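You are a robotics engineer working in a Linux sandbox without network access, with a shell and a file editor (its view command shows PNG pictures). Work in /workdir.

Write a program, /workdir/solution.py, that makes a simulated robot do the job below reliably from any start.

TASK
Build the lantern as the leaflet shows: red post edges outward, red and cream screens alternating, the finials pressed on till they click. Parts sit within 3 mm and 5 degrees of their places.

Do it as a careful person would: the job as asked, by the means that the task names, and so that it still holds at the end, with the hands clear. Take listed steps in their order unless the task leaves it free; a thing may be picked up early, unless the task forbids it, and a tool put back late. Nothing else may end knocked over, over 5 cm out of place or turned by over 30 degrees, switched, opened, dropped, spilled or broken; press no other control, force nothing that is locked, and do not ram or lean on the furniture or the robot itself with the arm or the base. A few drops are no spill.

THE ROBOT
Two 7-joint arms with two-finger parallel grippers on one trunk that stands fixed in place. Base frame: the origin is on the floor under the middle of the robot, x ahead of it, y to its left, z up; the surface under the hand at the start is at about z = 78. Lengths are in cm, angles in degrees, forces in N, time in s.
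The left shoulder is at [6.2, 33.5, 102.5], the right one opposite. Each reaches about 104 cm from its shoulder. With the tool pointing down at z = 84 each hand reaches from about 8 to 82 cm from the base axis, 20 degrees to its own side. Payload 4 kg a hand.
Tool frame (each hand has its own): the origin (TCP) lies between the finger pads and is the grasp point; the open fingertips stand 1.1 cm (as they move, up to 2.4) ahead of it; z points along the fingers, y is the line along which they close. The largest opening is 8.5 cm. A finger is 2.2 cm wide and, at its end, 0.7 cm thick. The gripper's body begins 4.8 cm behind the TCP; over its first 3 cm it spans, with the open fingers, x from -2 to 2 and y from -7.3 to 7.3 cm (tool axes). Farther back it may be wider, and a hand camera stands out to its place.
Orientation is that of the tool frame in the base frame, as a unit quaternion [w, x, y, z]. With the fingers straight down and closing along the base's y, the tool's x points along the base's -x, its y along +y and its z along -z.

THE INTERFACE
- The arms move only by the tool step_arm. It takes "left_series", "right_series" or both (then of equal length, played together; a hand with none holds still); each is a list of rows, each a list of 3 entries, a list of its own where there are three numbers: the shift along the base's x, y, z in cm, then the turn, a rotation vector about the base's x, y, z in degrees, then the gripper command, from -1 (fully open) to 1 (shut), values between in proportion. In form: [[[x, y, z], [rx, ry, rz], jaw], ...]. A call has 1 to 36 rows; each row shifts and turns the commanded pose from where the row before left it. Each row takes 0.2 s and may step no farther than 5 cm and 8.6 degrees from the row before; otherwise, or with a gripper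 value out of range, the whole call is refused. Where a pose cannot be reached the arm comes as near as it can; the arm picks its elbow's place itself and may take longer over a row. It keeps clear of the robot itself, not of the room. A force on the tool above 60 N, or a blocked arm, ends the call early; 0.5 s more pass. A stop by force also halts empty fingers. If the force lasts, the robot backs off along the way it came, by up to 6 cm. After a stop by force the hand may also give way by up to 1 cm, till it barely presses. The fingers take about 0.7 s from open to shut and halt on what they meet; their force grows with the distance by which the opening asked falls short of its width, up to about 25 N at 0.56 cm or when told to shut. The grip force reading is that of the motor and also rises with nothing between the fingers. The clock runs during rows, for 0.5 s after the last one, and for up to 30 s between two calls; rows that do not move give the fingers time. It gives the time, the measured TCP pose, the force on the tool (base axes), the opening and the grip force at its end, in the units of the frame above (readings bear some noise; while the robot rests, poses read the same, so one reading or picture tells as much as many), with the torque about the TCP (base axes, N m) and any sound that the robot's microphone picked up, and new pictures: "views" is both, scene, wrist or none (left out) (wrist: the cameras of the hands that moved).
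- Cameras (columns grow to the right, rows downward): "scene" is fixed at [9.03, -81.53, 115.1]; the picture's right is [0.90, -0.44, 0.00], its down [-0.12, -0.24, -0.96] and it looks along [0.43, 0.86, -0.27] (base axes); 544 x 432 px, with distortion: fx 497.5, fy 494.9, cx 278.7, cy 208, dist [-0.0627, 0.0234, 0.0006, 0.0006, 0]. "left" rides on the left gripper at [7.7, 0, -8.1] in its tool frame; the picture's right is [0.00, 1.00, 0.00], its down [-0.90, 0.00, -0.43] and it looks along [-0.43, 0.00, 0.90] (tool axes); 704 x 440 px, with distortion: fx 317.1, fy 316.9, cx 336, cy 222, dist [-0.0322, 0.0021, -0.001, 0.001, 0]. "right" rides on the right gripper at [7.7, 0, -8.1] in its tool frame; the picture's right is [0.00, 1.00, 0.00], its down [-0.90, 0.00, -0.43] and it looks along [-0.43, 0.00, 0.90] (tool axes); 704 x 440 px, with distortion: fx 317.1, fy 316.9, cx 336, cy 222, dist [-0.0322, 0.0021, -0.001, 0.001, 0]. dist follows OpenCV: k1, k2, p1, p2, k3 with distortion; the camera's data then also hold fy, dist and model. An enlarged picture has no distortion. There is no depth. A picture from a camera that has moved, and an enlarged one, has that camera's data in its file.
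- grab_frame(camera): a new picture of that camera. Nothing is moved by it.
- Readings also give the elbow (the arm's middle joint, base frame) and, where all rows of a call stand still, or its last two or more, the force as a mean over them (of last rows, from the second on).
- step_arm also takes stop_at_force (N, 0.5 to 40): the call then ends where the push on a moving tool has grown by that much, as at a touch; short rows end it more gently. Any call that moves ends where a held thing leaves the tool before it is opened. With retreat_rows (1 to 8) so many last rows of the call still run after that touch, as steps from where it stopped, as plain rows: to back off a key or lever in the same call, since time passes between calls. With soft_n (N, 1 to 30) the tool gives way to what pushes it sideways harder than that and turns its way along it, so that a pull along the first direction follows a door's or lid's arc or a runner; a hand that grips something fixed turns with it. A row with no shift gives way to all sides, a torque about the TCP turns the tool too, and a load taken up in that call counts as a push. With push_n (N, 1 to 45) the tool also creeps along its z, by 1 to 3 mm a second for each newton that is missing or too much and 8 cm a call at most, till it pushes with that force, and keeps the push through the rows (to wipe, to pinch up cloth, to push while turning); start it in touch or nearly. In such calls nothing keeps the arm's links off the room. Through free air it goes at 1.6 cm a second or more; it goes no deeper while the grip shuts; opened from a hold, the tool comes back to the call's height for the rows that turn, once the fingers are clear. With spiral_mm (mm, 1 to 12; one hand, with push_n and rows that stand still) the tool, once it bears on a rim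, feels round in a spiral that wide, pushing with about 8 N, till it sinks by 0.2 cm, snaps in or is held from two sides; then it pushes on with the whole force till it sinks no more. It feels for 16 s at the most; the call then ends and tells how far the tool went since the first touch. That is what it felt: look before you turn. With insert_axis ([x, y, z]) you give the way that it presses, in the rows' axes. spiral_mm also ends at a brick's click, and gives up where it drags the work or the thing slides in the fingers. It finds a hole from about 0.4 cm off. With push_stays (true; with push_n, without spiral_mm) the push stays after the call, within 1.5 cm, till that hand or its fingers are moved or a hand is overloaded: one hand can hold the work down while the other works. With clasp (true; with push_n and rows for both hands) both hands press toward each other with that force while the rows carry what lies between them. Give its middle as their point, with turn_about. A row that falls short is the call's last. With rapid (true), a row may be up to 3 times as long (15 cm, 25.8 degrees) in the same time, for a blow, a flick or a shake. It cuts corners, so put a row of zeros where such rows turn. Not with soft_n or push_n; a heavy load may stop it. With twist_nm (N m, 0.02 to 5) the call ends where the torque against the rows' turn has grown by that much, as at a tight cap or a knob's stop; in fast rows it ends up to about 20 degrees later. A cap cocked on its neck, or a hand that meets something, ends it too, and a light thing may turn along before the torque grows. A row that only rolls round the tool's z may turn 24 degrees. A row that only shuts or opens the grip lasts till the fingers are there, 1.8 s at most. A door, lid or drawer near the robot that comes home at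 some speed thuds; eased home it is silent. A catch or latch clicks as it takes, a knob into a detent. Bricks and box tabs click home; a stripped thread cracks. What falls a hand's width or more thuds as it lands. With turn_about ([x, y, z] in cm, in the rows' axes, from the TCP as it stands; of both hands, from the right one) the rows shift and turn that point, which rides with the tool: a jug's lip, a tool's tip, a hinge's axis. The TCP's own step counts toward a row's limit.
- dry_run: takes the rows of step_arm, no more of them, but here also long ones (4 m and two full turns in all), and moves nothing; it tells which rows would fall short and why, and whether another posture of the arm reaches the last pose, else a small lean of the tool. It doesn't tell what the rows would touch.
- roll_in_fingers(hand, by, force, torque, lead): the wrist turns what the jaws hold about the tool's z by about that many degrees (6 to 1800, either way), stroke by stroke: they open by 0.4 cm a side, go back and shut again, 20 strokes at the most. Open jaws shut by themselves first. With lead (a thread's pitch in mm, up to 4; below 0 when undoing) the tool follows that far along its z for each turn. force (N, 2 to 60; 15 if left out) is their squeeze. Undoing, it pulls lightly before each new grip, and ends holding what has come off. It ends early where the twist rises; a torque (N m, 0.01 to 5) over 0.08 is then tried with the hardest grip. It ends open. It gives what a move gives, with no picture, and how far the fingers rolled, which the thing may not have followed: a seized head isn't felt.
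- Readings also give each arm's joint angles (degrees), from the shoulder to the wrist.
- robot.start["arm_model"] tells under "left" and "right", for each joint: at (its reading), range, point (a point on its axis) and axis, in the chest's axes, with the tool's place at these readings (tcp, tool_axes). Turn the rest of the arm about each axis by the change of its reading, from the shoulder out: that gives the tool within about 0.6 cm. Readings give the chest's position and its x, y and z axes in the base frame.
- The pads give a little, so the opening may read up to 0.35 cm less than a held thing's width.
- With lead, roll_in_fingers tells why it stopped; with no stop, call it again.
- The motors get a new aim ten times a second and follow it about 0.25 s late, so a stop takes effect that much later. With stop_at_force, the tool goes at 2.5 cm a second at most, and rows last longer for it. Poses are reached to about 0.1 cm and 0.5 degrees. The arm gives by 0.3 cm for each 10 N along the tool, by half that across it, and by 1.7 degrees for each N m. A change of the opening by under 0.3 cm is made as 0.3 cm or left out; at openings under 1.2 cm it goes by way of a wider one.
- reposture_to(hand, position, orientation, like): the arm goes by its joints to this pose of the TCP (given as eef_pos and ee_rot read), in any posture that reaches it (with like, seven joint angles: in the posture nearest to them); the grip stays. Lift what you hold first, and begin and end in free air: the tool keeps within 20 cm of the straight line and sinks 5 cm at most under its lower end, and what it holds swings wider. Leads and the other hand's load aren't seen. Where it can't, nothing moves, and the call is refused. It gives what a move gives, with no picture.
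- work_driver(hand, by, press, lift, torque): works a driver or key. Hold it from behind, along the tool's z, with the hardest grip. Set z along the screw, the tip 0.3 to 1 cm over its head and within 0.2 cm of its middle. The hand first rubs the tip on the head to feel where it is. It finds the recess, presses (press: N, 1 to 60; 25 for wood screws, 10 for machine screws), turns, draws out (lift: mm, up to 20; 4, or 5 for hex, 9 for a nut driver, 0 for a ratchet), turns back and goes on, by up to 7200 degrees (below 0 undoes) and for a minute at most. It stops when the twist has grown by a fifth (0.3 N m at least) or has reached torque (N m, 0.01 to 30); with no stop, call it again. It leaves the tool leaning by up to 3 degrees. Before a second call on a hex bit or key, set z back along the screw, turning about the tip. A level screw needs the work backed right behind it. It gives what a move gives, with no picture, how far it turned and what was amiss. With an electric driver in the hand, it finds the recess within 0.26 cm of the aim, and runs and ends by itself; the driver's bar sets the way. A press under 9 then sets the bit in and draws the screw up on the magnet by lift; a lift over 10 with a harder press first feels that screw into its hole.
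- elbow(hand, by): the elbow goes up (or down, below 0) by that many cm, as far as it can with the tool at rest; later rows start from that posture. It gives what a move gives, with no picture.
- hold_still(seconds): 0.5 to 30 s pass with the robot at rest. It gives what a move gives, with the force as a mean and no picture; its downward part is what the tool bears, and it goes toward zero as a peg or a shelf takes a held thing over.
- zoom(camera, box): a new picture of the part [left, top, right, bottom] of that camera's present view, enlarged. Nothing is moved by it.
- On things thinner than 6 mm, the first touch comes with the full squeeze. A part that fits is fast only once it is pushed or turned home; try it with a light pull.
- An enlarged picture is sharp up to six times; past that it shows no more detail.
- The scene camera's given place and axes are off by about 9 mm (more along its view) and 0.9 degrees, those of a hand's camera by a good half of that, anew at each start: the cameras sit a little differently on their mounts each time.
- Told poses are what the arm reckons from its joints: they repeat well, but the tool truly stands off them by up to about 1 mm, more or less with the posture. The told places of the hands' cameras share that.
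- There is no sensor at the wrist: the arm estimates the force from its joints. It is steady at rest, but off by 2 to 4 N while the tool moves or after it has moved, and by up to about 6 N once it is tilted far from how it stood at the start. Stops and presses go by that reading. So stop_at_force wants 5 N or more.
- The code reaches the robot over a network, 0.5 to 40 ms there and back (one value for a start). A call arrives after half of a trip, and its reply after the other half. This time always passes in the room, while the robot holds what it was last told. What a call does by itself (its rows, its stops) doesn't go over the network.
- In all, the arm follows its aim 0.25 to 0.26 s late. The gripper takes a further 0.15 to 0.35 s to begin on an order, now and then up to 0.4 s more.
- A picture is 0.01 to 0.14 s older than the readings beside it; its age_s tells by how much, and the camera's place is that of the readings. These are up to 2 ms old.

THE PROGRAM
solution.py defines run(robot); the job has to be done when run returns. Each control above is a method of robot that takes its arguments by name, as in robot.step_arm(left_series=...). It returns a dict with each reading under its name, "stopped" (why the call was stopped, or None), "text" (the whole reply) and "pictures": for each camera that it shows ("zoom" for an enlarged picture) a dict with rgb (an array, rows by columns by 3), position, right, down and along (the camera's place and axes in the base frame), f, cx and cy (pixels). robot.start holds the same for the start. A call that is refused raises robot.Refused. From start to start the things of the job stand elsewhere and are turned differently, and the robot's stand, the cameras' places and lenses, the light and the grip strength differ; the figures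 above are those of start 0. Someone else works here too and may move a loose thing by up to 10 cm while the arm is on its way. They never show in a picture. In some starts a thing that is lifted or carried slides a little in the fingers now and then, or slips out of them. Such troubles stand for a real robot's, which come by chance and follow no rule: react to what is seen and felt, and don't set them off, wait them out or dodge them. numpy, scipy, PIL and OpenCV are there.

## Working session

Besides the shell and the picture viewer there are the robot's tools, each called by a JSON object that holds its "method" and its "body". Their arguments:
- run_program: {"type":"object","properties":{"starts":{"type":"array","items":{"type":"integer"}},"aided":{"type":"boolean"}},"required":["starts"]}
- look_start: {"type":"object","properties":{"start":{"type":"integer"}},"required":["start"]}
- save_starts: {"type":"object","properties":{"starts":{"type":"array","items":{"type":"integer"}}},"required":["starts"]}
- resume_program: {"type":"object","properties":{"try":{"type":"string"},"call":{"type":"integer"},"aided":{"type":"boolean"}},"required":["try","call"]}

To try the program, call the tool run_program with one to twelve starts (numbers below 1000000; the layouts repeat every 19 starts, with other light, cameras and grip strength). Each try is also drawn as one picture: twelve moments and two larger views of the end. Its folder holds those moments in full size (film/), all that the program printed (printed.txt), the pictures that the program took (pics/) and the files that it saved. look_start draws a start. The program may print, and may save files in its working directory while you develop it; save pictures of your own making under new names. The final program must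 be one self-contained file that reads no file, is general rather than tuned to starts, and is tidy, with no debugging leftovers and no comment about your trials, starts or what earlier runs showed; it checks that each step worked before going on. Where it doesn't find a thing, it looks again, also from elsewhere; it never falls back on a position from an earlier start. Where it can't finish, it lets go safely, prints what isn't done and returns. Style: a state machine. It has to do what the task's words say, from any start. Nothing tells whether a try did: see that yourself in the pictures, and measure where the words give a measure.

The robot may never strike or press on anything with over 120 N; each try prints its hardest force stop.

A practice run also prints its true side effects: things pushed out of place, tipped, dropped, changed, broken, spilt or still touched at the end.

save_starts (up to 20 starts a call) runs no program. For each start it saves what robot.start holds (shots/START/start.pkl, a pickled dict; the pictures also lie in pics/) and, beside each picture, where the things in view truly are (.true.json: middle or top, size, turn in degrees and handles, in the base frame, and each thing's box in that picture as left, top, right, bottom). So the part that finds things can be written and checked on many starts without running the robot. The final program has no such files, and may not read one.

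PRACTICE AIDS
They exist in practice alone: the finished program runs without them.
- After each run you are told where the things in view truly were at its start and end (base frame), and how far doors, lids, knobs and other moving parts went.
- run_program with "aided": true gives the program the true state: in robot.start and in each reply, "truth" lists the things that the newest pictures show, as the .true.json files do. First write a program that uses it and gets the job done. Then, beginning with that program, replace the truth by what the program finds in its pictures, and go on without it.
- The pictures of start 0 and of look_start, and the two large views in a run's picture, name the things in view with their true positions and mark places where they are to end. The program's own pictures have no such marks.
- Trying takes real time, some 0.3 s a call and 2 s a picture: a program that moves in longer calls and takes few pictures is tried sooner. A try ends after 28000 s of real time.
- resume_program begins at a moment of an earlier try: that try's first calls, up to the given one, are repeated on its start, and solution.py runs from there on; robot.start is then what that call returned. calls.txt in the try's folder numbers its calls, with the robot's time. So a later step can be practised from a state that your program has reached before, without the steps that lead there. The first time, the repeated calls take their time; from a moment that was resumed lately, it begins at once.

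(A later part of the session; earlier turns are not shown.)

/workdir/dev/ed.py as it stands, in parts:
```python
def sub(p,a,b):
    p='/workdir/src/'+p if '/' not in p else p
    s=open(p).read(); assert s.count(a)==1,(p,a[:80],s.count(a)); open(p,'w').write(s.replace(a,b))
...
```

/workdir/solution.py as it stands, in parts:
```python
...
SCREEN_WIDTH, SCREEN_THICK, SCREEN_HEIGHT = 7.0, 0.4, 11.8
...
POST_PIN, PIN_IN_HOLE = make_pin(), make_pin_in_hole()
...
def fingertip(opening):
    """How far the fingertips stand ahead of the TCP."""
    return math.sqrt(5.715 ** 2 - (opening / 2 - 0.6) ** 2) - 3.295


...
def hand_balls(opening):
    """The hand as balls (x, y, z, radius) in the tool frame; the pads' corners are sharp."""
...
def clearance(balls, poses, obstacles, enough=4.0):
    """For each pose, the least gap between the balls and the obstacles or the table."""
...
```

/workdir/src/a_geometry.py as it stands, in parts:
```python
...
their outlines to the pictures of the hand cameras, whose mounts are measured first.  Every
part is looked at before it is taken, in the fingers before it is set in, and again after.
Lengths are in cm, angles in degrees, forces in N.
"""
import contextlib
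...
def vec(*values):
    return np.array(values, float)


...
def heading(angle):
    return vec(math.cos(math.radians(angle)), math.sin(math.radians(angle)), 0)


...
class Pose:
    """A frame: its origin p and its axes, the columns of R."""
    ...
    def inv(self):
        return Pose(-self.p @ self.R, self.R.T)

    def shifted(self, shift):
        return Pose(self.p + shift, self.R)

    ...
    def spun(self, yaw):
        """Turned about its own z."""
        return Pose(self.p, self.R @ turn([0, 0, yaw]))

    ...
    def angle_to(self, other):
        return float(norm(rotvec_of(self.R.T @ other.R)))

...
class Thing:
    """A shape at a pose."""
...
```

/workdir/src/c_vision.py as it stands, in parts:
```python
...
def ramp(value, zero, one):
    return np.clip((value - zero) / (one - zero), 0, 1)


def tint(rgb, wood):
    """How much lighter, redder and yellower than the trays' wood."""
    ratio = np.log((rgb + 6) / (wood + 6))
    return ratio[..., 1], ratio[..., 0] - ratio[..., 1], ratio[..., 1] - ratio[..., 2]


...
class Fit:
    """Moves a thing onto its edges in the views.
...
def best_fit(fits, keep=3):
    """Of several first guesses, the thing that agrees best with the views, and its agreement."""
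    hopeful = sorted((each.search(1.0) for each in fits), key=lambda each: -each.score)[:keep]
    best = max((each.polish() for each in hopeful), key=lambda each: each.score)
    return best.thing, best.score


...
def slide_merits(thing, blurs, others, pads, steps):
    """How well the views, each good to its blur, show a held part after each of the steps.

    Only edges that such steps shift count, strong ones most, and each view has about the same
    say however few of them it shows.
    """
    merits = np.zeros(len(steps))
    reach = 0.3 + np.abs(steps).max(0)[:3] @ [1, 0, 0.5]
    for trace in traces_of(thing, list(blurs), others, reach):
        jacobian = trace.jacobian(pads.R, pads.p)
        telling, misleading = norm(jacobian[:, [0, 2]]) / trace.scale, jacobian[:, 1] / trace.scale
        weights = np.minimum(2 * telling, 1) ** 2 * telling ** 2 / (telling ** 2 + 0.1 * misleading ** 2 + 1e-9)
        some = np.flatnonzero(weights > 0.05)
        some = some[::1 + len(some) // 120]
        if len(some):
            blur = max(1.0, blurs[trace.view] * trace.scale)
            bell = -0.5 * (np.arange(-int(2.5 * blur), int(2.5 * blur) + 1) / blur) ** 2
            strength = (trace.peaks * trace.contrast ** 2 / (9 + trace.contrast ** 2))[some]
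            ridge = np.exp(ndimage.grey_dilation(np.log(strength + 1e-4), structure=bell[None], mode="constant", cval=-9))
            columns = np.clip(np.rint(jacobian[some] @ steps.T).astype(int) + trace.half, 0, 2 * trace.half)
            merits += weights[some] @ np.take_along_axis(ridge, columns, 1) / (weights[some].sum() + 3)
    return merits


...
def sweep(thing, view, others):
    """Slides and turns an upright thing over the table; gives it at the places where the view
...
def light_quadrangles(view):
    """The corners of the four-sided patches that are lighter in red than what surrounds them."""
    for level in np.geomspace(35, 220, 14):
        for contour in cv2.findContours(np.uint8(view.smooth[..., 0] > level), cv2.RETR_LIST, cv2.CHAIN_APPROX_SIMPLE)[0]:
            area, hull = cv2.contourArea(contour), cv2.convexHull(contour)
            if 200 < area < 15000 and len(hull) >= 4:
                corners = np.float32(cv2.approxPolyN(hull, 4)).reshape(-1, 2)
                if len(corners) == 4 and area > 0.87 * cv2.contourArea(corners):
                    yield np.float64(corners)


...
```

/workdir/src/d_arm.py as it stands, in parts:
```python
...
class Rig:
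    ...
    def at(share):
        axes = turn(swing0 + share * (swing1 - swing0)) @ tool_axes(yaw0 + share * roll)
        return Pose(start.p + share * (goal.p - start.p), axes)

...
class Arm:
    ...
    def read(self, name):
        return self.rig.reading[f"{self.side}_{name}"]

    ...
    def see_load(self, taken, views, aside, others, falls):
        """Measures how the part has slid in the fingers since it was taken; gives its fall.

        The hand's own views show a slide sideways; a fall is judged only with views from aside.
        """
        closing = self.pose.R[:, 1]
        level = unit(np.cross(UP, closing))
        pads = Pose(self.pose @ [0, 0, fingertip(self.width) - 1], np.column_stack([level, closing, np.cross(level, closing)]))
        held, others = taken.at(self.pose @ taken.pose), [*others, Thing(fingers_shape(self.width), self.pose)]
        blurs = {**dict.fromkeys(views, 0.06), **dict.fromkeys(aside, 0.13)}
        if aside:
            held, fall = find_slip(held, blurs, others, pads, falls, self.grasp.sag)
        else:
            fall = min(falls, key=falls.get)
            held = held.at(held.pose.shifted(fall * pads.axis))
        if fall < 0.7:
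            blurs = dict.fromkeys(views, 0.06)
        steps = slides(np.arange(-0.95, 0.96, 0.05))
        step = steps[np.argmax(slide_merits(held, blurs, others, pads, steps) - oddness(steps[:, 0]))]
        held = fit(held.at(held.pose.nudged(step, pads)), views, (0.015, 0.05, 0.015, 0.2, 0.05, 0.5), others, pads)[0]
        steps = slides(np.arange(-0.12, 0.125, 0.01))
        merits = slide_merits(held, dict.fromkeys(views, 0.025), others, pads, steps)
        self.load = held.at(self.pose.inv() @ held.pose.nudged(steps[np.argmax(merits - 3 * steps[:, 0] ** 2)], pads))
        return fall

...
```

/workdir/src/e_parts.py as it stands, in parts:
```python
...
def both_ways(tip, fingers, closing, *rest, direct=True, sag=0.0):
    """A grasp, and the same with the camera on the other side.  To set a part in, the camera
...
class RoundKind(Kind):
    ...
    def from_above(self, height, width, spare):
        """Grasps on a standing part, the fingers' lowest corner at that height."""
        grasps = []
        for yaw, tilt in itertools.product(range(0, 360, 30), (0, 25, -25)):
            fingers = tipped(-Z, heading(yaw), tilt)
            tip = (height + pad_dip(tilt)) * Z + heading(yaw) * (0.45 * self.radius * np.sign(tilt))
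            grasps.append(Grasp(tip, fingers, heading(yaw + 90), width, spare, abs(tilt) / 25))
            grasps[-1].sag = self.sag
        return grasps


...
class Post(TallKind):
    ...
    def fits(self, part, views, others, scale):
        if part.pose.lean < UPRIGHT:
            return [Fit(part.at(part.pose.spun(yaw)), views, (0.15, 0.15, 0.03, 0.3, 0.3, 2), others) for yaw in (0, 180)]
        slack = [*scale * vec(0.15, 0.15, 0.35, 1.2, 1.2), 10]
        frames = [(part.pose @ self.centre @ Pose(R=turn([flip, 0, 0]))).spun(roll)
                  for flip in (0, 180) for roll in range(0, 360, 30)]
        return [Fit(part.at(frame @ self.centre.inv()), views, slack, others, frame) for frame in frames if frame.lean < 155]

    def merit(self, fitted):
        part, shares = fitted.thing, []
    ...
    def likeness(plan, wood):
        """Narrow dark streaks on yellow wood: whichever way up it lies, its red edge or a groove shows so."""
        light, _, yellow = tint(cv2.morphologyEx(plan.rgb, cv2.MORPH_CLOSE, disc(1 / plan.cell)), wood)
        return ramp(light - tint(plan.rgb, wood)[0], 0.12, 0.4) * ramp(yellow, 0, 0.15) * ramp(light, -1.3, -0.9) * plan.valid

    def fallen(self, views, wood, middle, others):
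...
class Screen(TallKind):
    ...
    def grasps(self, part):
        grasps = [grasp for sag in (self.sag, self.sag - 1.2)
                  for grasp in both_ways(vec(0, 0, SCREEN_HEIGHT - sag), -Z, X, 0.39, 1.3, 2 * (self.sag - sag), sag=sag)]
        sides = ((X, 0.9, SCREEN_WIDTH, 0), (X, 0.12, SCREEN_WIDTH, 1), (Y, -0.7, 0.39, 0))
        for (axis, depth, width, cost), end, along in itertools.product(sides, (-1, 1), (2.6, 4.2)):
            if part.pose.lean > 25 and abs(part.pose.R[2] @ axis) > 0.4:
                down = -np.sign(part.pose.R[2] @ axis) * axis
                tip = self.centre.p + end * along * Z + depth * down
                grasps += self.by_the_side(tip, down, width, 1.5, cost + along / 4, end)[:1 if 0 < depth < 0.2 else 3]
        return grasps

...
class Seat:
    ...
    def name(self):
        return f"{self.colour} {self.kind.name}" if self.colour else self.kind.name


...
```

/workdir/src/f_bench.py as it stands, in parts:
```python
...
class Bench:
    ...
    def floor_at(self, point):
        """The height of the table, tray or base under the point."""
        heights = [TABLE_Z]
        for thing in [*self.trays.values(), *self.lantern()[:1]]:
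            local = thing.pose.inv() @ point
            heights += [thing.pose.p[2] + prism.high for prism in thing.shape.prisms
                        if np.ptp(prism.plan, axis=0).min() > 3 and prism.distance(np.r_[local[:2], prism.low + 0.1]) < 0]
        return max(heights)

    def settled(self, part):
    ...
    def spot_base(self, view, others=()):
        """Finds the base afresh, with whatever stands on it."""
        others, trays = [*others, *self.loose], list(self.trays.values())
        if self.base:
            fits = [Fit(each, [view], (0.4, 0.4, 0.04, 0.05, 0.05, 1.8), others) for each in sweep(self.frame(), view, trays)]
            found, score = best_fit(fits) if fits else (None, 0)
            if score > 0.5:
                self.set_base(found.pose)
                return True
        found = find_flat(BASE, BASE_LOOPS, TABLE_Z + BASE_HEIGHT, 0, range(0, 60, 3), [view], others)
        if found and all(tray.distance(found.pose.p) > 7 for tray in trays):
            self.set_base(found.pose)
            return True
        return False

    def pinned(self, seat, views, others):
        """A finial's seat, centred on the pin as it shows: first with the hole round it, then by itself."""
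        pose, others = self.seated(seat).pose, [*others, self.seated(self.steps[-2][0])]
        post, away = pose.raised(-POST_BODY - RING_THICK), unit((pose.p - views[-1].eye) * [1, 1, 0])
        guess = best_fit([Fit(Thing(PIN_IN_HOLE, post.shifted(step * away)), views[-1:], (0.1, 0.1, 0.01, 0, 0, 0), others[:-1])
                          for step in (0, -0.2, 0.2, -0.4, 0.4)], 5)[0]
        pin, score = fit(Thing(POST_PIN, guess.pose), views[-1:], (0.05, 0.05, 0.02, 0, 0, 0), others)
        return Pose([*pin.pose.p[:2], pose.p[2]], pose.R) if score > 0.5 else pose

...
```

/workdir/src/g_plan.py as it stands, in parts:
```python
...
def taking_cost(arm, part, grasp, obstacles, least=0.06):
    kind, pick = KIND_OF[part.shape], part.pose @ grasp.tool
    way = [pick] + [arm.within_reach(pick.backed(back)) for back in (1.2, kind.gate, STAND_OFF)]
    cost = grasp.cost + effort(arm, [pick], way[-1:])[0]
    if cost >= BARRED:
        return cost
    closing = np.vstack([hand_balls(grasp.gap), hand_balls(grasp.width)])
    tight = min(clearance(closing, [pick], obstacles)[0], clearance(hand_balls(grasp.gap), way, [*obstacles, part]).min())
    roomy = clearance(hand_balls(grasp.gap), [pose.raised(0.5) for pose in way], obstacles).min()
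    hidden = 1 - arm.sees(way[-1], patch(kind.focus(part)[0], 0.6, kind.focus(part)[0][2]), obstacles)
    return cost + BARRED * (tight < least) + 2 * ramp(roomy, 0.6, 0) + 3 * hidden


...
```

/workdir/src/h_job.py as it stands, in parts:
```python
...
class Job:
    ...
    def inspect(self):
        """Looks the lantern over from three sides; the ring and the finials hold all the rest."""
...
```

```bash
cd /workdir && cat src/h_job.py
```

```text
# ------------------------------------------------------------------------------- the job

class State(enum.Enum):
    SURVEY = enum.auto()        # find the trays and the base
    CALIBRATE = enum.auto()     # measure the cameras' mounts
    NEXT = enum.auto()          # what the leaflet asks for next
    CHOOSE = enum.auto()        # which part, and how to take it
    TAKE = enum.auto()
    RELAY = enum.auto()         # lay it down where it can be taken better
    HANDOVER = enum.auto()      # let the other hand take a fallen part by its top
    SHIFT = enum.auto()         # draw the base within reach of both arms
    CARRY = enum.auto()
    ALIGN = enum.auto()
    INSERT = enum.auto()
    CHECK = enum.auto()
    PRESS = enum.auto()
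    INSPECT = enum.auto()
    RECOVER = enum.auto()
    FINISH = enum.auto()
    DONE = enum.auto()


TOUCH = 8.0             # the force that counts as a touch
LIGHT_TOUCH = 6.0
MOST_FAILURES = 6       # at one seat
MOST_MISSES = 18        # tries in which a part comes down beside its seat
MOST_SETBACKS = 30
MOST_STATES = 450


class Job:
    """The state machine.  Each state is a method that gives the next state."""

    def __init__(self, robot):
        self.rig = Rig(robot)
        self.arms = {side: Arm(self.rig, side) for side in ("left", "right")}
        self.arm = self.arms["right"]
        self.bench = Bench()
        self.seat = self.part = self.grasp = None
        self.goal = None        # the tool's pose with the held part in its seat
        self.taken = None       # the held part as it was taken, in the tool's frame
        self.sunk = 0.0         # how far it has slid down since
        self.falls = {}         # how far it may have, each with what speaks against it
        self.lost_at = None     # where a part was before it went missing
        self.calibrated = False
        self.setbacks = self.relays = self.shifts = self.inspections = 0

    def run(self):
        state = State.SURVEY
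        for count in itertools.count():
            if state is State.DONE:
                break
            if count > MOST_STATES:
                state = State.FINISH
            try:
                state = getattr(self, state.name.lower())()
            except Setback as setback:
                print(f"{state.name.lower()}: {setback}")
                state = State.RECOVER
        self.report()

    def report(self):
        undone = [f"{seat.name} not in place" for seat in self.bench.seats if not seat.filled]
        undone += ["finial not pressed home" for seat in self.bench.steps[-1] if seat.filled and not seat.pressed]
        print("not done: " + ", ".join(undone) if undone else "the lantern is built")

    # moving about

    def obstacles(self, arm=None):
        other = self.other(arm or self.arm)
        unknown = [] if self.bench.fences else [Thing(UNKNOWN, Pose(TABLE_Z * UP))]
        return self.bench.things() + self.bench.fences + other.bulk(other.pose) + unknown

    def other(self, arm):
        return self.arms["left" if arm.side == "right" else "right"]

    def park(self, arm):
        if norm(arm.pose.p - arm.rest.p) > 2:
            poses = [arm.rest.spun(yaw) for yaw in range(0, 360, 30)]
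            costs = effort(arm, poses) + [arm.pose.angle_to(pose) / 300 for pose in poses]
            arm.travel(poses[costs.argmin()], self.obstacles(arm))

    def use(self, side):
        """Gives that arm the room; the other one keeps its camera on the lantern."""
        self.arm = self.arms[side]
        other = self.other(self.arm)
        if self.calibrated:
            bench = self.bench
            pose = lookout(other, base_place(bench, self.arms).p, bench.things() + bench.fences)
            if norm(other.pose.p - pose.p) > 3 or other.pose.angle_to(pose) > 8:
                if Thing(HAND, pose).distance(self.arm.pose @ self.arm.balls()[:, :3]).min() < 7:
                    self.park(self.arm)
                other.travel(pose, self.obstacles(other), None if other.load else OPEN)
        else:
            self.park(other)
        return self.arm

    def aside(self, point, size):
        """An enlarged picture from the hand that is not at work."""
        return [self.other(self.arm).zoom(point, size)]

    def look_at(self, point, distance=36.0, **choices):
        """A picture of the point from above, or None where the arm can't get there."""
        pose = vantage(self.arm, point, distance, self.obstacles(), **choices)
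        if pose is None:
            return None
        self.arm.travel(pose, self.obstacles())
        return self.arm.look()

    def look_round(self, point, distance, offsets, tilts=(0, -10, -20)):
        """Pictures of the point from several sides, given as turns from the arm's own side."""
        outward = azimuth(point - self.arm.shoulder) + 180
        backward = wrap(azimuth(-self.arm.pose.R[:, 0]) - outward) > 0
        views = [self.look_at(point, distance, tilts=tilts, yaws=[outward + offset])
                 for offset in sorted(offsets, reverse=backward)]
        return [view for view in views if view]

    def carrier(self):
        return next((arm for arm in self.arms.values() if arm.load), None)

    def in_hand(self):
        arm = self.arm
        return [arm.held, Thing(fingers_shape(arm.width), arm.pose)] if arm.load else []

    def search(self, kind):
        """Looks from place to place till all the parts of that kind are known."""
        bench = self.bench
        left, right, base = bench.trays["left"].pose, bench.trays["right"].pose, bench.base.pose
        places = {"left": [left @ [x, y, 1] for x, y in ((-13, -5), (0, -3), (-13, -22), (-12, 12), (4, -20), (3, 13))],
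                  "right": [right @ [x, y, 1] for x, y in ((2, 0), (15, 3), (-3, 18), (14, 20))]}
        tour = [(kind.hand, place) for place in places.pop(kind.hand)] + [(kind.hand, base.p)]
        tour += [(side, place) for side in places for place in places[side]]
        if self.lost_at is not None:
            tour.insert(0, (self.arm.side, np.r_[self.lost_at[:2], TABLE_Z + 1]))
        self.lost_at = None
        for side, place in tour:
            if not bench.lacks(kind):
                break
            arm = self.use(side)
            if isinstance(kind, TallKind):
                arm.set_gap(OPEN)
                bench.spot(kind, arm, self.look_round(place, 36, (-120, 0, 120)))
            elif self.look_at(place):
                bench.spot(kind, arm, [arm.latest])

    def locate_base(self, views):
        """Brings the base's pose up to date; if it isn't there, finds it afresh and breaks off."""
        bench = self.bench
        middle = bench.base.pose.p + bench.top() * UP
        if bench.refit_base(views, self.in_hand()):
            return
        if bench.refit_base(self.aside(middle, 40), self.in_hand()):
            bench.refit_base(views, self.in_hand(), least=0.35)
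            return
        for shift in (vec(0, 0, 0), vec(-6, 6, 0), vec(-6, -6, 0)):
            view = self.look_at(middle + shift, 32)
            if view and bench.spot_base(view, self.in_hand()):
                raise Setback("the base had to be found again")
        raise Setback("the base is not to be seen")

    def verify(self, seat, view):
        """Makes sure that the part is in its seat, from other sides if the view leaves a doubt."""
        point = self.bench.seated(seat).pose @ [0, 0, seat.kind.height]
        for yaws in (None, range(0, 180, 20), range(180, 360, 20)):
            view = self.look_at(point, 24, yaws=yaws, tilts=(0, -10)) if yaws else view
            if view and self.bench.is_seated(seat, [view]):
                return
        seat.filled, self.lost_at = False, point
        raise Setback(f"the {seat.name} is not in its place")

    # getting to know the bench

    def survey(self):
        self.bench = bench = Bench()
        places = np.roll([(47, 22), (60, 20), (38, 18), (50, 32)], -self.setbacks, axis=0)
        for side in ("right", "left"):
            self.arm = arm = self.arms[side]
            if arm.is_wound():
                arm.unwind(self.obstacles())
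            for x, y in places:
                view = self.look_at(vec(x, y * arm.sign, TABLE_Z), 44, tilts=(-12, -20))
                if view and side not in bench.trays:
                    arm.gauge([view], rough=True)
                    bench.spot_tray(side, [view])
                if view and side in bench.trays and (bench.base or bench.spot_base(view) or side == "right"):
                    break
        if len(bench.trays) < 2 or not bench.base:
            raise Setback("the trays and the base are not all to be seen")
        bench.fence_in()
        return State.CALIBRATE

    def calibrate(self):
        bench = self.bench
        for side, kind in (("right", SCREENS), ("left", POSTS)):
            arm, tray = self.use(side), bench.trays[side]
            bench.loose += bench.rack(kind)
            views = self.look_round(tray.pose @ [-6 if side == "left" else 3, 0, 2], 35, (-135, -45, 45, 135))
            bench.calibrate(arm, kind, views)
            bench.refit_base(views)
        self.calibrated = True
        for kind in (CANDLES, FINIALS):
            if kind is FINIALS:
                bench.spot_round(kind, self.arm)
            self.search(kind)
        return State.NEXT

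    # one part after another

    def next(self):
        bench = self.bench
        self.seat = None
        if not any(seat.filled for seat in bench.seats) and self.relays < 6 and self.choose_misplaced():
            return State.TAKE
        for step in bench.steps:
            empty = [seat for seat in step if not seat.filled]
            if empty:
                shoulder = self.arms[empty[0].kind.hand].shoulder
                self.seat = max(empty, key=lambda seat: norm(bench.seated(seat).pose.p - shoulder))
                return State.CHOOSE
        self.seat = min((seat for seat in bench.steps[-1] if not seat.pressed), key=lambda seat: seat.failures, default=None)
        return State.PRESS if self.seat else State.INSPECT

    def choose_misplaced(self):
        """Picks a finial that lies in the base's way or that the lantern would shut in."""
        bench, arm = self.bench, self.arms["left"]
        place = base_place(bench, self.arms)
        way = np.array([pose.p for pose in leg(bench.base.pose, place)])
        for part in bench.parts(FINIALS):
            nearest = norm((way - part.middle)[:, :2]).min()
            blocks = len(way) > 1 and nearest < 12.5
            if blocks or nearest < 18 and not best_take(arm, [part], bench.finished(place))[1]:
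                _, self.part, self.grasp = best_take(arm, [part], self.obstacles(arm))
                if self.part:
                    self.use("left")
                    return True
        return False

    def choose(self):
        bench, seat = self.bench, self.seat
        parts = bench.parts(seat.kind, seat.colour)
        if not parts or self.lost_at is not None:
            self.search(seat.kind)
            parts = bench.parts(seat.kind, seat.colour)
        goal = base_place(bench, self.arms) @ seat.pose if seat.kind is CANDLES else bench.seated(seat).pose
        fallen = [part for part in parts if part.lying and isinstance(seat.kind, TallKind)]
        for group, side in itertools.product((fallen, parts), sorted(self.arms, key=lambda side: side != seat.kind.hand)):
            arm = self.arms[side]
            obstacles = [thing for thing in self.obstacles(arm) if thing.shape is not HAND]
            _, self.part, self.grasp = best_take(arm, group, obstacles, goal, 6 + 10 * seat.relays)
            if self.part:
                self.use(side)
                return State.TAKE
        bench.loose = [part for part in bench.loose if part not in parts]
        seat.failures += 2
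        raise Setback(f"no {seat.name} can be taken" if parts else f"no {seat.name} is to be seen")

    def size_up(self, part, grasp):
        """Brings the open fingers before the part; gives pictures of it."""
        arm, (point, size) = self.arm, KIND_OF[part.shape].focus(part)
        arm.travel(arm.within_reach((part.pose @ grasp.tool).backed(STAND_OFF)), [*self.obstacles(), part], grasp.gap)
        return [arm.look()] + ([arm.zoom(point, size)] if size else [])

    def grip(self, part, grasp, expected):
        """Shuts the fingers on the part, if it shows about as expected."""
        arm, kind, pick = self.arm, KIND_OF[part.shape], part.pose @ grasp.tool
        others = [thing for thing in self.obstacles() if thing is not part]
        if part.pose.angle_to(expected.pose) > 25 or taking_cost(arm, part, grasp, others, least=-0.08) >= BARRED:
            raise Setback(f"the {kind.name} lies otherwise than it seemed")
        gate = arm.within_reach(pick.backed(kind.gate))
        arm.move(arm.within_reach(pick.backed(STAND_OFF)), gate)
        short = arm.feel(pick, TOUCH)
        width = arm.set_gap(0) if short < 0.5 else 0
        if not 0.97 * grasp.narrowest - 0.3 < width < 1.03 * grasp.width + 0.3:
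            arm.set_gap(grasp.gap)
            arm.move(gate)
            raise Setback(f"the fingers did not get the {kind.name}")
        nominal, lies = grasp.tool.inv(), arm.pose.inv() @ part.pose
        arm.grasp, arm.width, arm.load = grasp, width, part.at(Pose([lies.p[0], nominal.p[1], lies.p[2]], nominal.R))
        self.grasp, self.goal, self.taken, self.sunk, self.falls = grasp, None, arm.load, 0.0, {0.0: 0.0}

    def take(self):
        arm, bench, kind = self.arm, self.bench, KIND_OF[self.part.shape]
        part = bench.confirm(self.part, self.size_up(self.part, self.grasp), arm.wood)
        if part is None:
            self.lost_at = self.part.middle
            raise Setback(f"the {kind.name} is not where it was")
        self.grip(part, self.grasp, self.part)
        bench.loose.remove(part)
        self.part = part
        if arm.feel(arm.within_reach(arm.pose.raised(kind.lift)), 25, careful=(0.6, 0)) > 0.5:
            arm.let_go(self.grasp.gap)
            raise Setback(f"the {kind.name} does not come away")
        return self.onward()

    def onward(self):
        """Where the part in the hand goes."""
        if self.seat is None or not self.grasp.direct:
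            return State.HANDOVER if isinstance(KIND_OF[self.part.shape], TallKind) else State.RELAY
        far = norm(base_place(self.bench, self.arms).p - self.bench.base.pose.p) > 0.1
        return State.SHIFT if self.seat.kind is CANDLES and far and self.shifts < 4 else State.CARRY

    def handover(self):
        bench, kind, giver = self.bench, self.seat.kind, self.carrier()
        taker, was = self.other(giver), self.part.pose @ giver.load.pose.inv()
        if kind is SCREENS and giver.load.pose.axis @ giver.lens > 0:
            giver.load = giver.load.at(giver.load.pose @ kind.upended)
        pose, grasp = meeting(giver, taker, bench.seated(self.seat).pose, bench.things() + bench.fences)
        if pose is not None:
            if norm(giver.pose.p - pose.p) > 0.5 or giver.pose.angle_to(pose) > 2:
                self.park(taker)
                giver.travel(pose, self.obstacles(giver))
            self.arm, expected = taker, giver.held
            views = [giver.look(), *self.size_up(expected, grasp)]
            fingers = [Thing(fingers_shape(arm.read("opening")), arm.pose) for arm in (giver, taker)]
            part, score = kind.fit_loose(expected, views, fingers, 1.5)
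            if score < kind.least_agreement:
                raise Setback(f"the {kind.name} does not show in the fingers")
            giver.load = part.at(giver.pose.inv() @ part.pose)
        self.part = giver.load.at(was @ giver.load.pose)
        if pose is None:
            return State.RELAY
        self.grip(part, grasp, expected)
        giver.let_go(giver.grasp.gap)
        giver.back_off()
        return State.CARRY

    def relay(self):
        self.relays += 1
        self.lay_down()
        if self.seat:
            self.seat.relays += 1
            if self.seat.relays > 3:
                raise Setback(f"the {self.seat.name} can't be taken the right way")
        return State.NEXT

    def lay_down(self):
        """Lays a round part on a free place, or any other where it was taken."""
        arm, bench, part = self.use(self.carrier().side), self.bench, self.part
        kind = KIND_OF[part.shape]
        if isinstance(kind, RoundKind):
            later = [thing for thing in bench.things() if thing.shape is not BASE]
            later += bench.fences + bench.finished(base_place(bench, self.arms))
            part = lay_place(arm, self.grasp, part, bench, self.obstacles(), later) or part
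        elif part.lying and self.grasp.direct:
            raise Setback(f"the {kind.name} can't be laid back")
        goal = part.pose @ arm.load.pose.inv()
        arm.travel(arm.within_reach(goal.raised(kind.lift)), self.obstacles())
        arm.feel(goal.raised(-0.1), TOUCH)
        bench.loose.append(part)
        arm.let_go(self.grasp.gap)
        arm.back_off()

    def shift(self):
        """Draws the base along by the shut fingers in its well."""
        self.shifts += 1
        bench = self.bench
        arm = self.use("left" if self.arms["right"].load else "right")
        arm.travel(self.fingers_on(bench.base.pose.p + STAND_OFF * UP), self.obstacles(), 0)
        self.locate_base([arm.look()])
        well, place = bench.base.pose.p, base_place(bench, self.arms).p
        inside, way = Pose(well + (fingertip(0) - 1.1) * UP, arm.pose.R), unit(place - well)
        arm.move(inside.raised(2.2))
        if arm.feel(inside, TOUCH) < 0.3:
            arm.feel(inside.shifted(place - well + 0.8 * way), 30, careful=(1.2, 1.0))
            arm.move(arm.pose.shifted(-0.8 * way))
            bench.base = bench.base.at(bench.base.pose.shifted((arm.pose.p - well) * [1, 1, 0]))
        arm.move(arm.pose.raised(STAND_OFF + 3))
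        bench.spot_base(arm.look())
        self.locate_base([arm.latest])
        return self.onward()

    def fingers_on(self, point):
        """An easy pose with the shut fingers straight down and their tips at the point."""
        arm = self.arm
        poses = [arm.within_reach(Pose(point + fingertip(0) * UP, tool_axes(yaw))) for yaw in range(0, 360, 15)]
        costs = effort(arm, poses) + crowding(clearance(hand_balls(0), poses, self.obstacles()), 0.3, 1.0)
        return poses[np.argmin(costs + [arm.pose.angle_to(pose) / 150 for pose in poses])]

    def carry(self):
        arm = self.use(self.carrier().side)
        seat, obstacles = self.seat, self.obstacles()
        seated = self.bench.seated(seat).pose
        poses, costs = placings(arm, seat.kind, seated, arm.load.pose, self.grasp.gap, obstacles)
        costs += [arm.pose.angle_to(pose) / 400 + sum(pose.angle_to(bad) < 35 for bad in seat.awkward) for pose in poses]
        self.goal = poses[costs.argmin()]
        hover = self.goal.raised(seat.kind.hover).shifted(-seat.kind.stand_back * self.goal.R[:, 0])
        if seat.kind is FINIALS:
            pin = seated @ patch([0, 0], 0.35, seat.kind.entry)
            beside = [hover.shifted(distance * heading(yaw)) for distance in (0, 1, 2.5, 4) for yaw in range(0, 360, 45)]
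            hover = max(beside, key=lambda pose: arm.sees(pose, pin, []))
        arm.travel(arm.within_reach(hover), obstacles)
        return State.ALIGN

    def align(self):
        """Sees how the part sits in the fingers and where its seat is."""
        arm, bench, seat, kind = self.arm, self.bench, self.seat, self.seat.kind
        views, aside = [arm.look()], []
        if kind.close_up:
            views.append(arm.zoom((arm.held.pose.p + bench.seated(seat).pose @ [0, 0, kind.entry]) / 2, kind.close_up))
        if kind.sag or seat.misses % 4 == 3:
            taken = self.taken.at(arm.pose @ self.taken.pose)
            aside = self.aside(taken.middle - kind.sag / 2 * UP,
                               np.ptp(taken.corners[:, 2]) + kind.sag + 4 + 8 * (kind is RINGS))
        self.sunk = arm.see_load(self.taken, views, aside, bench.things(), self.falls)
        self.locate_base(views)
        seated = bench.pinned(seat, views, self.in_hand()) if kind is FINIALS else bench.seated(seat).pose
        tries = max(seat.misses - 1, 0)
        dither = 0.075 * math.sqrt(tries) * heading(azimuth(arm.pose.R[:, 1]) + 137.5 * tries)
        self.goal = kind.nearest_turn(seated, arm.held.pose).shifted(dither) @ arm.load.pose.inv()
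        return State.INSERT

    def lower(self, height, force, **manner):
        """Lowers the part to that height over its seat or till it meets the force; gives its height.

        A small error in the hand's turn is left as it is and made up for at the part's foot.
        """
        arm, goal = self.arm, self.goal
        if arm.aim.angle_to(goal) < 0.6 and arm.pose.angle_to(goal) < 1:
            goal = Pose(goal.p + (goal.R - arm.pose.R) @ arm.load.pose.p, arm.aim.R)
        arm.feel(goal.raised(height), force, **manner)
        return arm.pose.p[2] - goal.p[2]

    def insert(self):
        """Feels the part into its seat, lightly past the entry and firmly to the bottom."""
        arm, seat, kind = self.arm, self.seat, self.seat.kind
        clicks, inside = self.rig.clicks, max(kind.entry - 0.9, kind.release)
        arm.move(arm.within_reach(self.goal.raised(kind.hover)))
        over = kind.entry + kind.approach - 0.1
        if self.lower(over, TOUCH) > over + 0.3:
            return self.withdraw()
        height = self.lower(inside, LIGHT_TOUCH, careful=(4, 0), pace=0.15)
        if inside + 0.15 < height and all(abs(height - ledge) > 0.95 for ledge in kind.ledges):
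            height = self.lower(inside, TOUCH, careful=(4, 0), pace=0.15)
        spare = max(self.sunk, 0)
        for force in (TOUCH, 2 * TOUCH):
            if kind.release + 0.15 < height < max(inside + 0.15, kind.home) and (force == TOUCH or height > kind.home):
                height = self.lower(kind.release - spare, force, careful=(0.4, 1.4 + spare))
        if not -0.7 < height < kind.home:
            return self.withdraw()
        self.locate_base([arm.look()])
        if norm((arm.held.pose.p - self.bench.seated(seat).pose.p)[:2]) > 0.6:
            return self.withdraw()
        seat.filled, seat.pressed = True, self.rig.clicks > clicks
        arm.let_go(self.grasp.gap)
        arm.back_off()
        return State.CHECK

    def withdraw(self):
        """Notes what the stop tells of the part's place in the fingers, and lifts it for another try."""
        arm, seat, kind = self.arm, self.seat, self.seat.kind
        height = (arm.pose @ self.taken.pose).p[2] - self.bench.seated(seat).pose.p[2]
        falls = [height - level for level in kind.ledges + (0,) * bool(kind.sag)]
        falls = [fall for fall in falls if -0.95 < fall < kind.sag + 0.95]
        self.falls = {fall: 0.1 * min(abs(fall - self.sunk), 1) for fall in falls or [self.sunk]}
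        seat.misses += 1
        if seat.misses % 6 == 0:
            seat.awkward.append(self.goal)
        clear = kind.entry + kind.approach + max(0, *self.falls)
        arm.feel(arm.pose.raised(max(clear - height, 0.5)), 30, careful=(0.4, 0))
        if seat.misses > MOST_MISSES:
            raise Setback(f"the {seat.name} does not go in")
        return State.CARRY

    def check(self):
        self.verify(self.seat, self.arm.look())
        return State.NEXT

    def press(self):
        """Presses a finial down with the shut fingers till it clicks."""
        bench, seat = self.bench, self.seat

        def top():
            return bench.seated(seat).pose @ [0, 0, FINIAL_HEIGHT]

        arm = self.use("left" if norm((top() - self.arms["left"].shoulder)[:2]) < 65 else "right")
        above = self.fingers_on(top() + 5 * UP)
        arm.travel(above, self.obstacles(), 0)
        self.locate_base([arm.look()])
        self.verify(seat, arm.latest)
        arm.travel(above, self.obstacles())
        home = arm.within_reach(Pose(top() + fingertip(0) * UP, swing(arm.pose.axis, -UP) @ arm.pose.R))
        arm.move(home.raised(1.0))
        clicks = self.rig.clicks
        for force in (22, 36):
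            if self.rig.clicks == clicks:
                arm.feel(home.raised(-2.8), force, careful=(0, 4))
        seat.pressed = self.rig.clicks > clicks
        arm.move(arm.within_reach(home.raised(2.5)))
        if not seat.pressed:
            raise Setback("the finial did not click")
        return State.NEXT

    def inspect(self):
        """Looks the lantern over from three sides; the ring and the finials hold all the rest."""
        bench = self.bench
        self.use("left")
        views = self.look_round(bench.base.pose.p + 9 * UP, 34, (-120, 0, 120), (10, 0, -10))
        self.locate_base(views)
        for seat in bench.steps[-2] + bench.steps[-1]:
            seat.filled = bench.is_seated(seat, views)
        self.inspections += 1
        missing = [seat for seat in bench.seats if not seat.filled]
        return State.NEXT if missing and self.inspections < 3 and missing[0].kind is FINIALS else State.FINISH

    # trouble

    def recover(self):
        self.setbacks += 1
        if self.seat:
            self.seat.failures += 1
        if self.setbacks > MOST_SETBACKS or (self.seat.failures if self.seat else 0) > MOST_FAILURES:
            return State.FINISH
        if not self.calibrated:
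            return State.SURVEY if self.setbacks < 4 else State.FINISH
        for arm in self.arms.values():
            if arm.dropped:
                self.lost_at, arm.dropped = arm.dropped.middle, None
        if self.seat and self.goal and self.carrier():
            self.seat.awkward.append(self.goal)
        return self.onward() if self.carrier() else State.NEXT

    def finish(self):
        """Lets go safely and takes the hands away."""
        for step in (self.lay_down, self.set_down_here):
            with contextlib.suppress(Setback):
                if self.carrier():
                    step()
        for arm in (self.arm, *self.arms.values()):
            with contextlib.suppress(Setback):
                self.park(arm)
        return State.DONE

    def set_down_here(self):
        arm = self.carrier()
        arm.feel(arm.pose.raised(TABLE_Z - arm.held.corners[:, 2].min()), TOUCH)
        arm.let_go(arm.grasp.gap)
        arm.back_off()


def run(robot):
    Job(robot).run()
```

```bash
cd /workdir && cp -r src /tmp/src_before_tidy && python3 - <<'EOF'
exec(open('/workdir/dev/ed.py').read())
import inspect
print(inspect.getsource(sub) if False else open('/workdir/dev/ed.py').read())
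EOF
```

```text
def sub(p,a,b):
    p='/workdir/src/'+p if '/' not in p else p
    s=open(p).read(); assert s.count(a)==1,(p,a[:80],s.count(a)); open(p,'w').write(s.replace(a,b))
def between(p,a,b,new):
    p='/workdir/src/'+p if '/' not in p else p
    s=open(p).read(); assert s.count(a)==1,(p,a[:80],s.count(a)); i=s.index(a); j=s.index(b,i+1) if b else len(s); open(p,'w').write(s[:i]+new+s[j:])
```

```bash
cd /workdir && python3 - <<'EOF'
exec(open('/workdir/dev/ed.py').read())
sub('c_vision.py','''            ridge = np.exp(ndimage.grey_dilation(np.log(strength + 1e-4), structure=bell[None], mode="constant", cval=-9))
''','''            ridge = np.exp(ndimage.grey_dilation(np.log(strength + 1e-4), structure=bell[None],
                                                 mode="constant", cval=-9))
''')
sub('c_vision.py','''        for contour in cv2.findContours(np.uint8(view.smooth[..., 0] > level), cv2.RETR_LIST, cv2.CHAIN_APPROX_SIMPLE)[0]:
''','''        bright = np.uint8(view.smooth[..., 0] > level)
        for contour in cv2.findContours(bright, cv2.RETR_LIST, cv2.CHAIN_APPROX_SIMPLE)[0]:
''')
sub('d_arm.py','''        pads = Pose(self.pose @ [0, 0, fingertip(self.width) - 1], np.column_stack([level, closing, np.cross(level, closing)]))
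''','''        pads = Pose(self.pose @ [0, 0, fingertip(self.width) - 1],
                    np.column_stack([level, closing, np.cross(level, closing)]))
''')
sub('e_parts.py','''            return [Fit(part.at(part.pose.spun(yaw)), views, (0.15, 0.15, 0.03, 0.3, 0.3, 2), others) for yaw in (0, 180)]
''','''            return [Fit(part.at(part.pose.spun(yaw)), views, (0.15, 0.15, 0.03, 0.3, 0.3, 2), others)
                    for yaw in (0, 180)]
''')
sub('e_parts.py','''        return [Fit(part.at(frame @ self.centre.inv()), views, slack, others, frame) for frame in frames if frame.lean < 155]
''','''        return [Fit(part.at(frame @ self.centre.inv()), views, slack, others, frame)
                for frame in frames if frame.lean < 155]
''')
sub('e_parts.py','''        return ramp(light - tint(plan.rgb, wood)[0], 0.12, 0.4) * ramp(yellow, 0, 0.15) * ramp(light, -1.3, -0.9) * plan.valid
''','''        darker = light - tint(plan.rgb, wood)[0]
        return ramp(darker, 0.12, 0.4) * ramp(yellow, 0, 0.15) * ramp(light, -1.3, -0.9) * plan.valid
''')
sub('e_parts.py','''        grasps = [grasp for sag in (self.sag, self.sag - 1.2)
                  for grasp in both_ways(vec(0, 0, SCREEN_HEIGHT - sag), -Z, X, 0.39, 1.3, 2 * (self.sag - sag), sag=sag)]
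''','''        grasps = []
        for sag in (self.sag, self.sag - 1.2):
            grasps += both_ways(vec(0, 0, SCREEN_HEIGHT - sag), -Z, X, 0.39, 1.3, 2 * (self.sag - sag), sag=sag)
''')
sub('f_bench.py','''                        if np.ptp(prism.plan, axis=0).min() > 3 and prism.distance(np.r_[local[:2], prism.low + 0.1]) < 0]
''','''                        if np.ptp(prism.plan, axis=0).min() > 3
                        and prism.distance(np.r_[local[:2], prism.low + 0.1]) < 0]
''')
sub('f_bench.py','''            fits = [Fit(each, [view], (0.4, 0.4, 0.04, 0.05, 0.05, 1.8), others) for each in sweep(self.frame(), view, trays)]
''','''            fits = [Fit(each, [view], (0.4, 0.4, 0.04, 0.05, 0.05, 1.8), others)
                    for each in sweep(self.frame(), view, trays)]
''')
sub('f_bench.py','''        guess = best_fit([Fit(Thing(PIN_IN_HOLE, post.shifted(step * away)), views[-1:], (0.1, 0.1, 0.01, 0, 0, 0), others[:-1])
                          for step in (0, -0.2, 0.2, -0.4, 0.4)], 5)[0]
''','''        pins = [Thing(PIN_IN_HOLE, post.shifted(step * away)) for step in (0, -0.2, 0.2, -0.4, 0.4)]
        guess = best_fit([Fit(pin, views[-1:], (0.1, 0.1, 0.01, 0, 0, 0), others[:-1]) for pin in pins], 5)[0]
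''')
sub('g_plan.py','''    tight = min(clearance(closing, [pick], obstacles)[0], clearance(hand_balls(grasp.gap), way, [*obstacles, part]).min())
''','''    tight = min(clearance(closing, [pick], obstacles)[0],
                clearance(hand_balls(grasp.gap), way, [*obstacles, part]).min())
''')
sub('h_job.py','''        self.seat = min((seat for seat in bench.steps[-1] if not seat.pressed), key=lambda seat: seat.failures, default=None)
''','''        unpressed = [seat for seat in bench.steps[-1] if not seat.pressed]
        self.seat = min(unpressed, key=lambda seat: seat.failures, default=None)
''')
sub('h_job.py','''        for group, side in itertools.product((fallen, parts), sorted(self.arms, key=lambda side: side != seat.kind.hand)):
''','''        sides = sorted(self.arms, key=lambda side: side != seat.kind.hand)
        for group, side in itertools.product((fallen, parts), sides):
''')
sub('h_job.py','''        costs += [arm.pose.angle_to(pose) / 400 + sum(pose.angle_to(bad) < 35 for bad in seat.awkward) for pose in poses]
''','''        costs += [arm.pose.angle_to(pose) / 400 + sum(pose.angle_to(bad) < 35 for bad in seat.awkward)
                  for pose in poses]
''')
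sub('h_job.py','''            beside = [hover.shifted(distance * heading(yaw)) for distance in (0, 1, 2.5, 4) for yaw in range(0, 360, 45)]
''','''            beside = [hover.shifted(distance * heading(yaw))
                      for distance in (0, 1, 2.5, 4) for yaw in range(0, 360, 45)]
''')
sub('a_geometry.py','''part is looked at before it is taken, in the fingers before it is set in, and again after.
Lengths are in cm, angles in degrees, forces in N.''','''part is looked at before it is taken, in the fingers before it is set in, and again after.
A part that has been moved or has fallen is searched for; a fallen post or screen is passed
from hand to hand to bring it upright.  Lengths are in cm, angles in degrees, forces in N.''')
EOF
grep -n "def both_ways" -A8 src/e_parts.py; grep -n "pins\b" src/f_bench.py; grep -n "darker" src/e_parts.py; grep -n "bright\b" src/c_vision.py; awk 'length>120 {print FILENAME": "FNR": "length}' src/[a-h]*.py; python3 dev/build.py final
cat > /tmp/unused.py <<'EOF'
import ast,collections,re
src=open('/workdir/solution.py').read()
t=ast.parse(src)
loads=collections.Counter()
for n in ast.walk(t):
    if isinstance(n,ast.Name) and isinstance(n.ctx,ast.Load): loads[n.id]+=1
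    if isinstance(n,ast.Attribute) and isinstance(n.ctx,ast.Load): loads[n.attr]+=1
# module level names
def targets(n):
    for x in ast.walk(n):
        if isinstance(x,ast.Name) and isinstance(x.ctx,ast.Store): yield x.id
for n in t.body:
    if isinstance(n,(ast.FunctionDef,ast.ClassDef)):
        if not loads[n.name]: print('unused',n.name)
        if isinstance(n,ast.ClassDef):
            for m in n.body:
                if isinstance(m,ast.FunctionDef) and not loads[m.name] and not m.name.startswith('__'): print('unused method',n.name,m.name)
                if isinstance(m,ast.Assign):
                    for x in targets(m):
                        if not loads[x]: print('unused class attr',n.name,x)
    elif isinstance(n,ast.Assign):
        for tt in n.targets:
            for x in targets(tt):
                if not loads[x]: print('unused const',x)
    elif isinstance(n,(ast.Import,ast.ImportFrom)):
        for a in n.names:
            if not loads[(a.asname or a.name).split('.')[0]]: print('unused import',a.name)
for n in ast.walk(t):
    if isinstance(n,ast.Attribute) and isinstance(n.ctx,ast.Store) and not loads[n.attr]: print('attr never read',n.attr,n.lineno)
    if isinstance(n,ast.FunctionDef):
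        l={x.id for x in ast.walk(n) if isinstance(x,ast.Name) and isinstance(x.ctx,ast.Load)}
        s={x.id for x in ast.walk(n) if isinstance(x,ast.Name) and isinstance(x.ctx,ast.Store)}
        for x in s-l-{'_'}: print('local unused',n.name,x,n.lineno)
        for a in n.args.args+n.args.kwonlyargs:
            if a.arg not in l and a.arg!='self': print('arg unused',n.name,a.arg,n.lineno)
# undefined names
import builtins,symtable
top={s.get_name() for s in symtable.symtable(src,'s','exec').get_symbols() if s.is_assigned() or s.is_imported() or s.is_namespace()}
def walk(st):
    for s in st.get_symbols():
        if s.is_global() and s.is_referenced() and s.get_name() not in top and not hasattr(builtins,s.get_name()): print('UNDEFINED',s.get_name(),st.get_name())
    for c in st.get_children(): walk(c)
walk(symtable.symtable(src,'s','exec'))
EOF
python3 /tmp/unused.py
```

```text
19:def both_ways(tip, fingers, closing, *rest, direct=True, sag=0.0):
20-    """A grasp, and the same with the camera on the other side.  To set a part in, the camera
21-    must not be on the side of its foot."""
22-    grasps = [Grasp(tip, fingers, sign * closing, *rest) for sign in (1, -1)]
23-    for grasp in grasps:
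24-        grasp.direct, grasp.sag = direct and grasp.tool.R[2, 0] > -0.3, sag
25-    return grasps
26-
27-
302:        pins = [Thing(PIN_IN_HOLE, post.shifted(step * away)) for step in (0, -0.2, 0.2, -0.4, 0.4)]
303:        guess = best_fit([Fit(pin, views[-1:], (0.1, 0.1, 0.01, 0, 0, 0), others[:-1]) for pin in pins], 5)[0]
257:        darker = light - tint(plan.rgb, wood)[0]
258:        return ramp(darker, 0.12, 0.4) * ramp(yellow, 0, 0.15) * ramp(light, -1.3, -0.9) * plan.valid
320:        """The share of its frame that looks darker than the panel beside it."""
323:        marks, darker = np.array(sides + ends), []
328:            darker += list(1.25 * frame < panel)
329:        return (sum(darker) + 1) / (len(darker) + 2)
463:        bright = np.uint8(view.smooth[..., 0] > level)
464:        for contour in cv2.findContours(bright, cv2.RETR_LIST, cv2.CHAIN_APPROX_SIMPLE)[0]:
2778 lines
unused method Job survey
unused method Job choose
unused method Job take
unused method Job handover
unused method Job relay
unused method Job carry
unused method Job align
unused method Job check
unused method Job press
unused method Job inspect
unused method Job recover
unused method Job finish
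arg unused fit_loose part 1457
arg unused fit_loose views 1457
arg unused fit_loose others 1457
arg unused fit_loose scale 1457
arg unused grasps part 1461
arg unused fits part 1580
arg unused fits views 1580
arg unused fits others 1580
arg unused fits scale 1580
arg unused merit fitted 1584
arg unused fits scale 1677
arg unused fallen wood 1700
arg unused fallen middle 1700
arg unused grasps part 1752
UNDEFINED self top
UNDEFINED seat top
```

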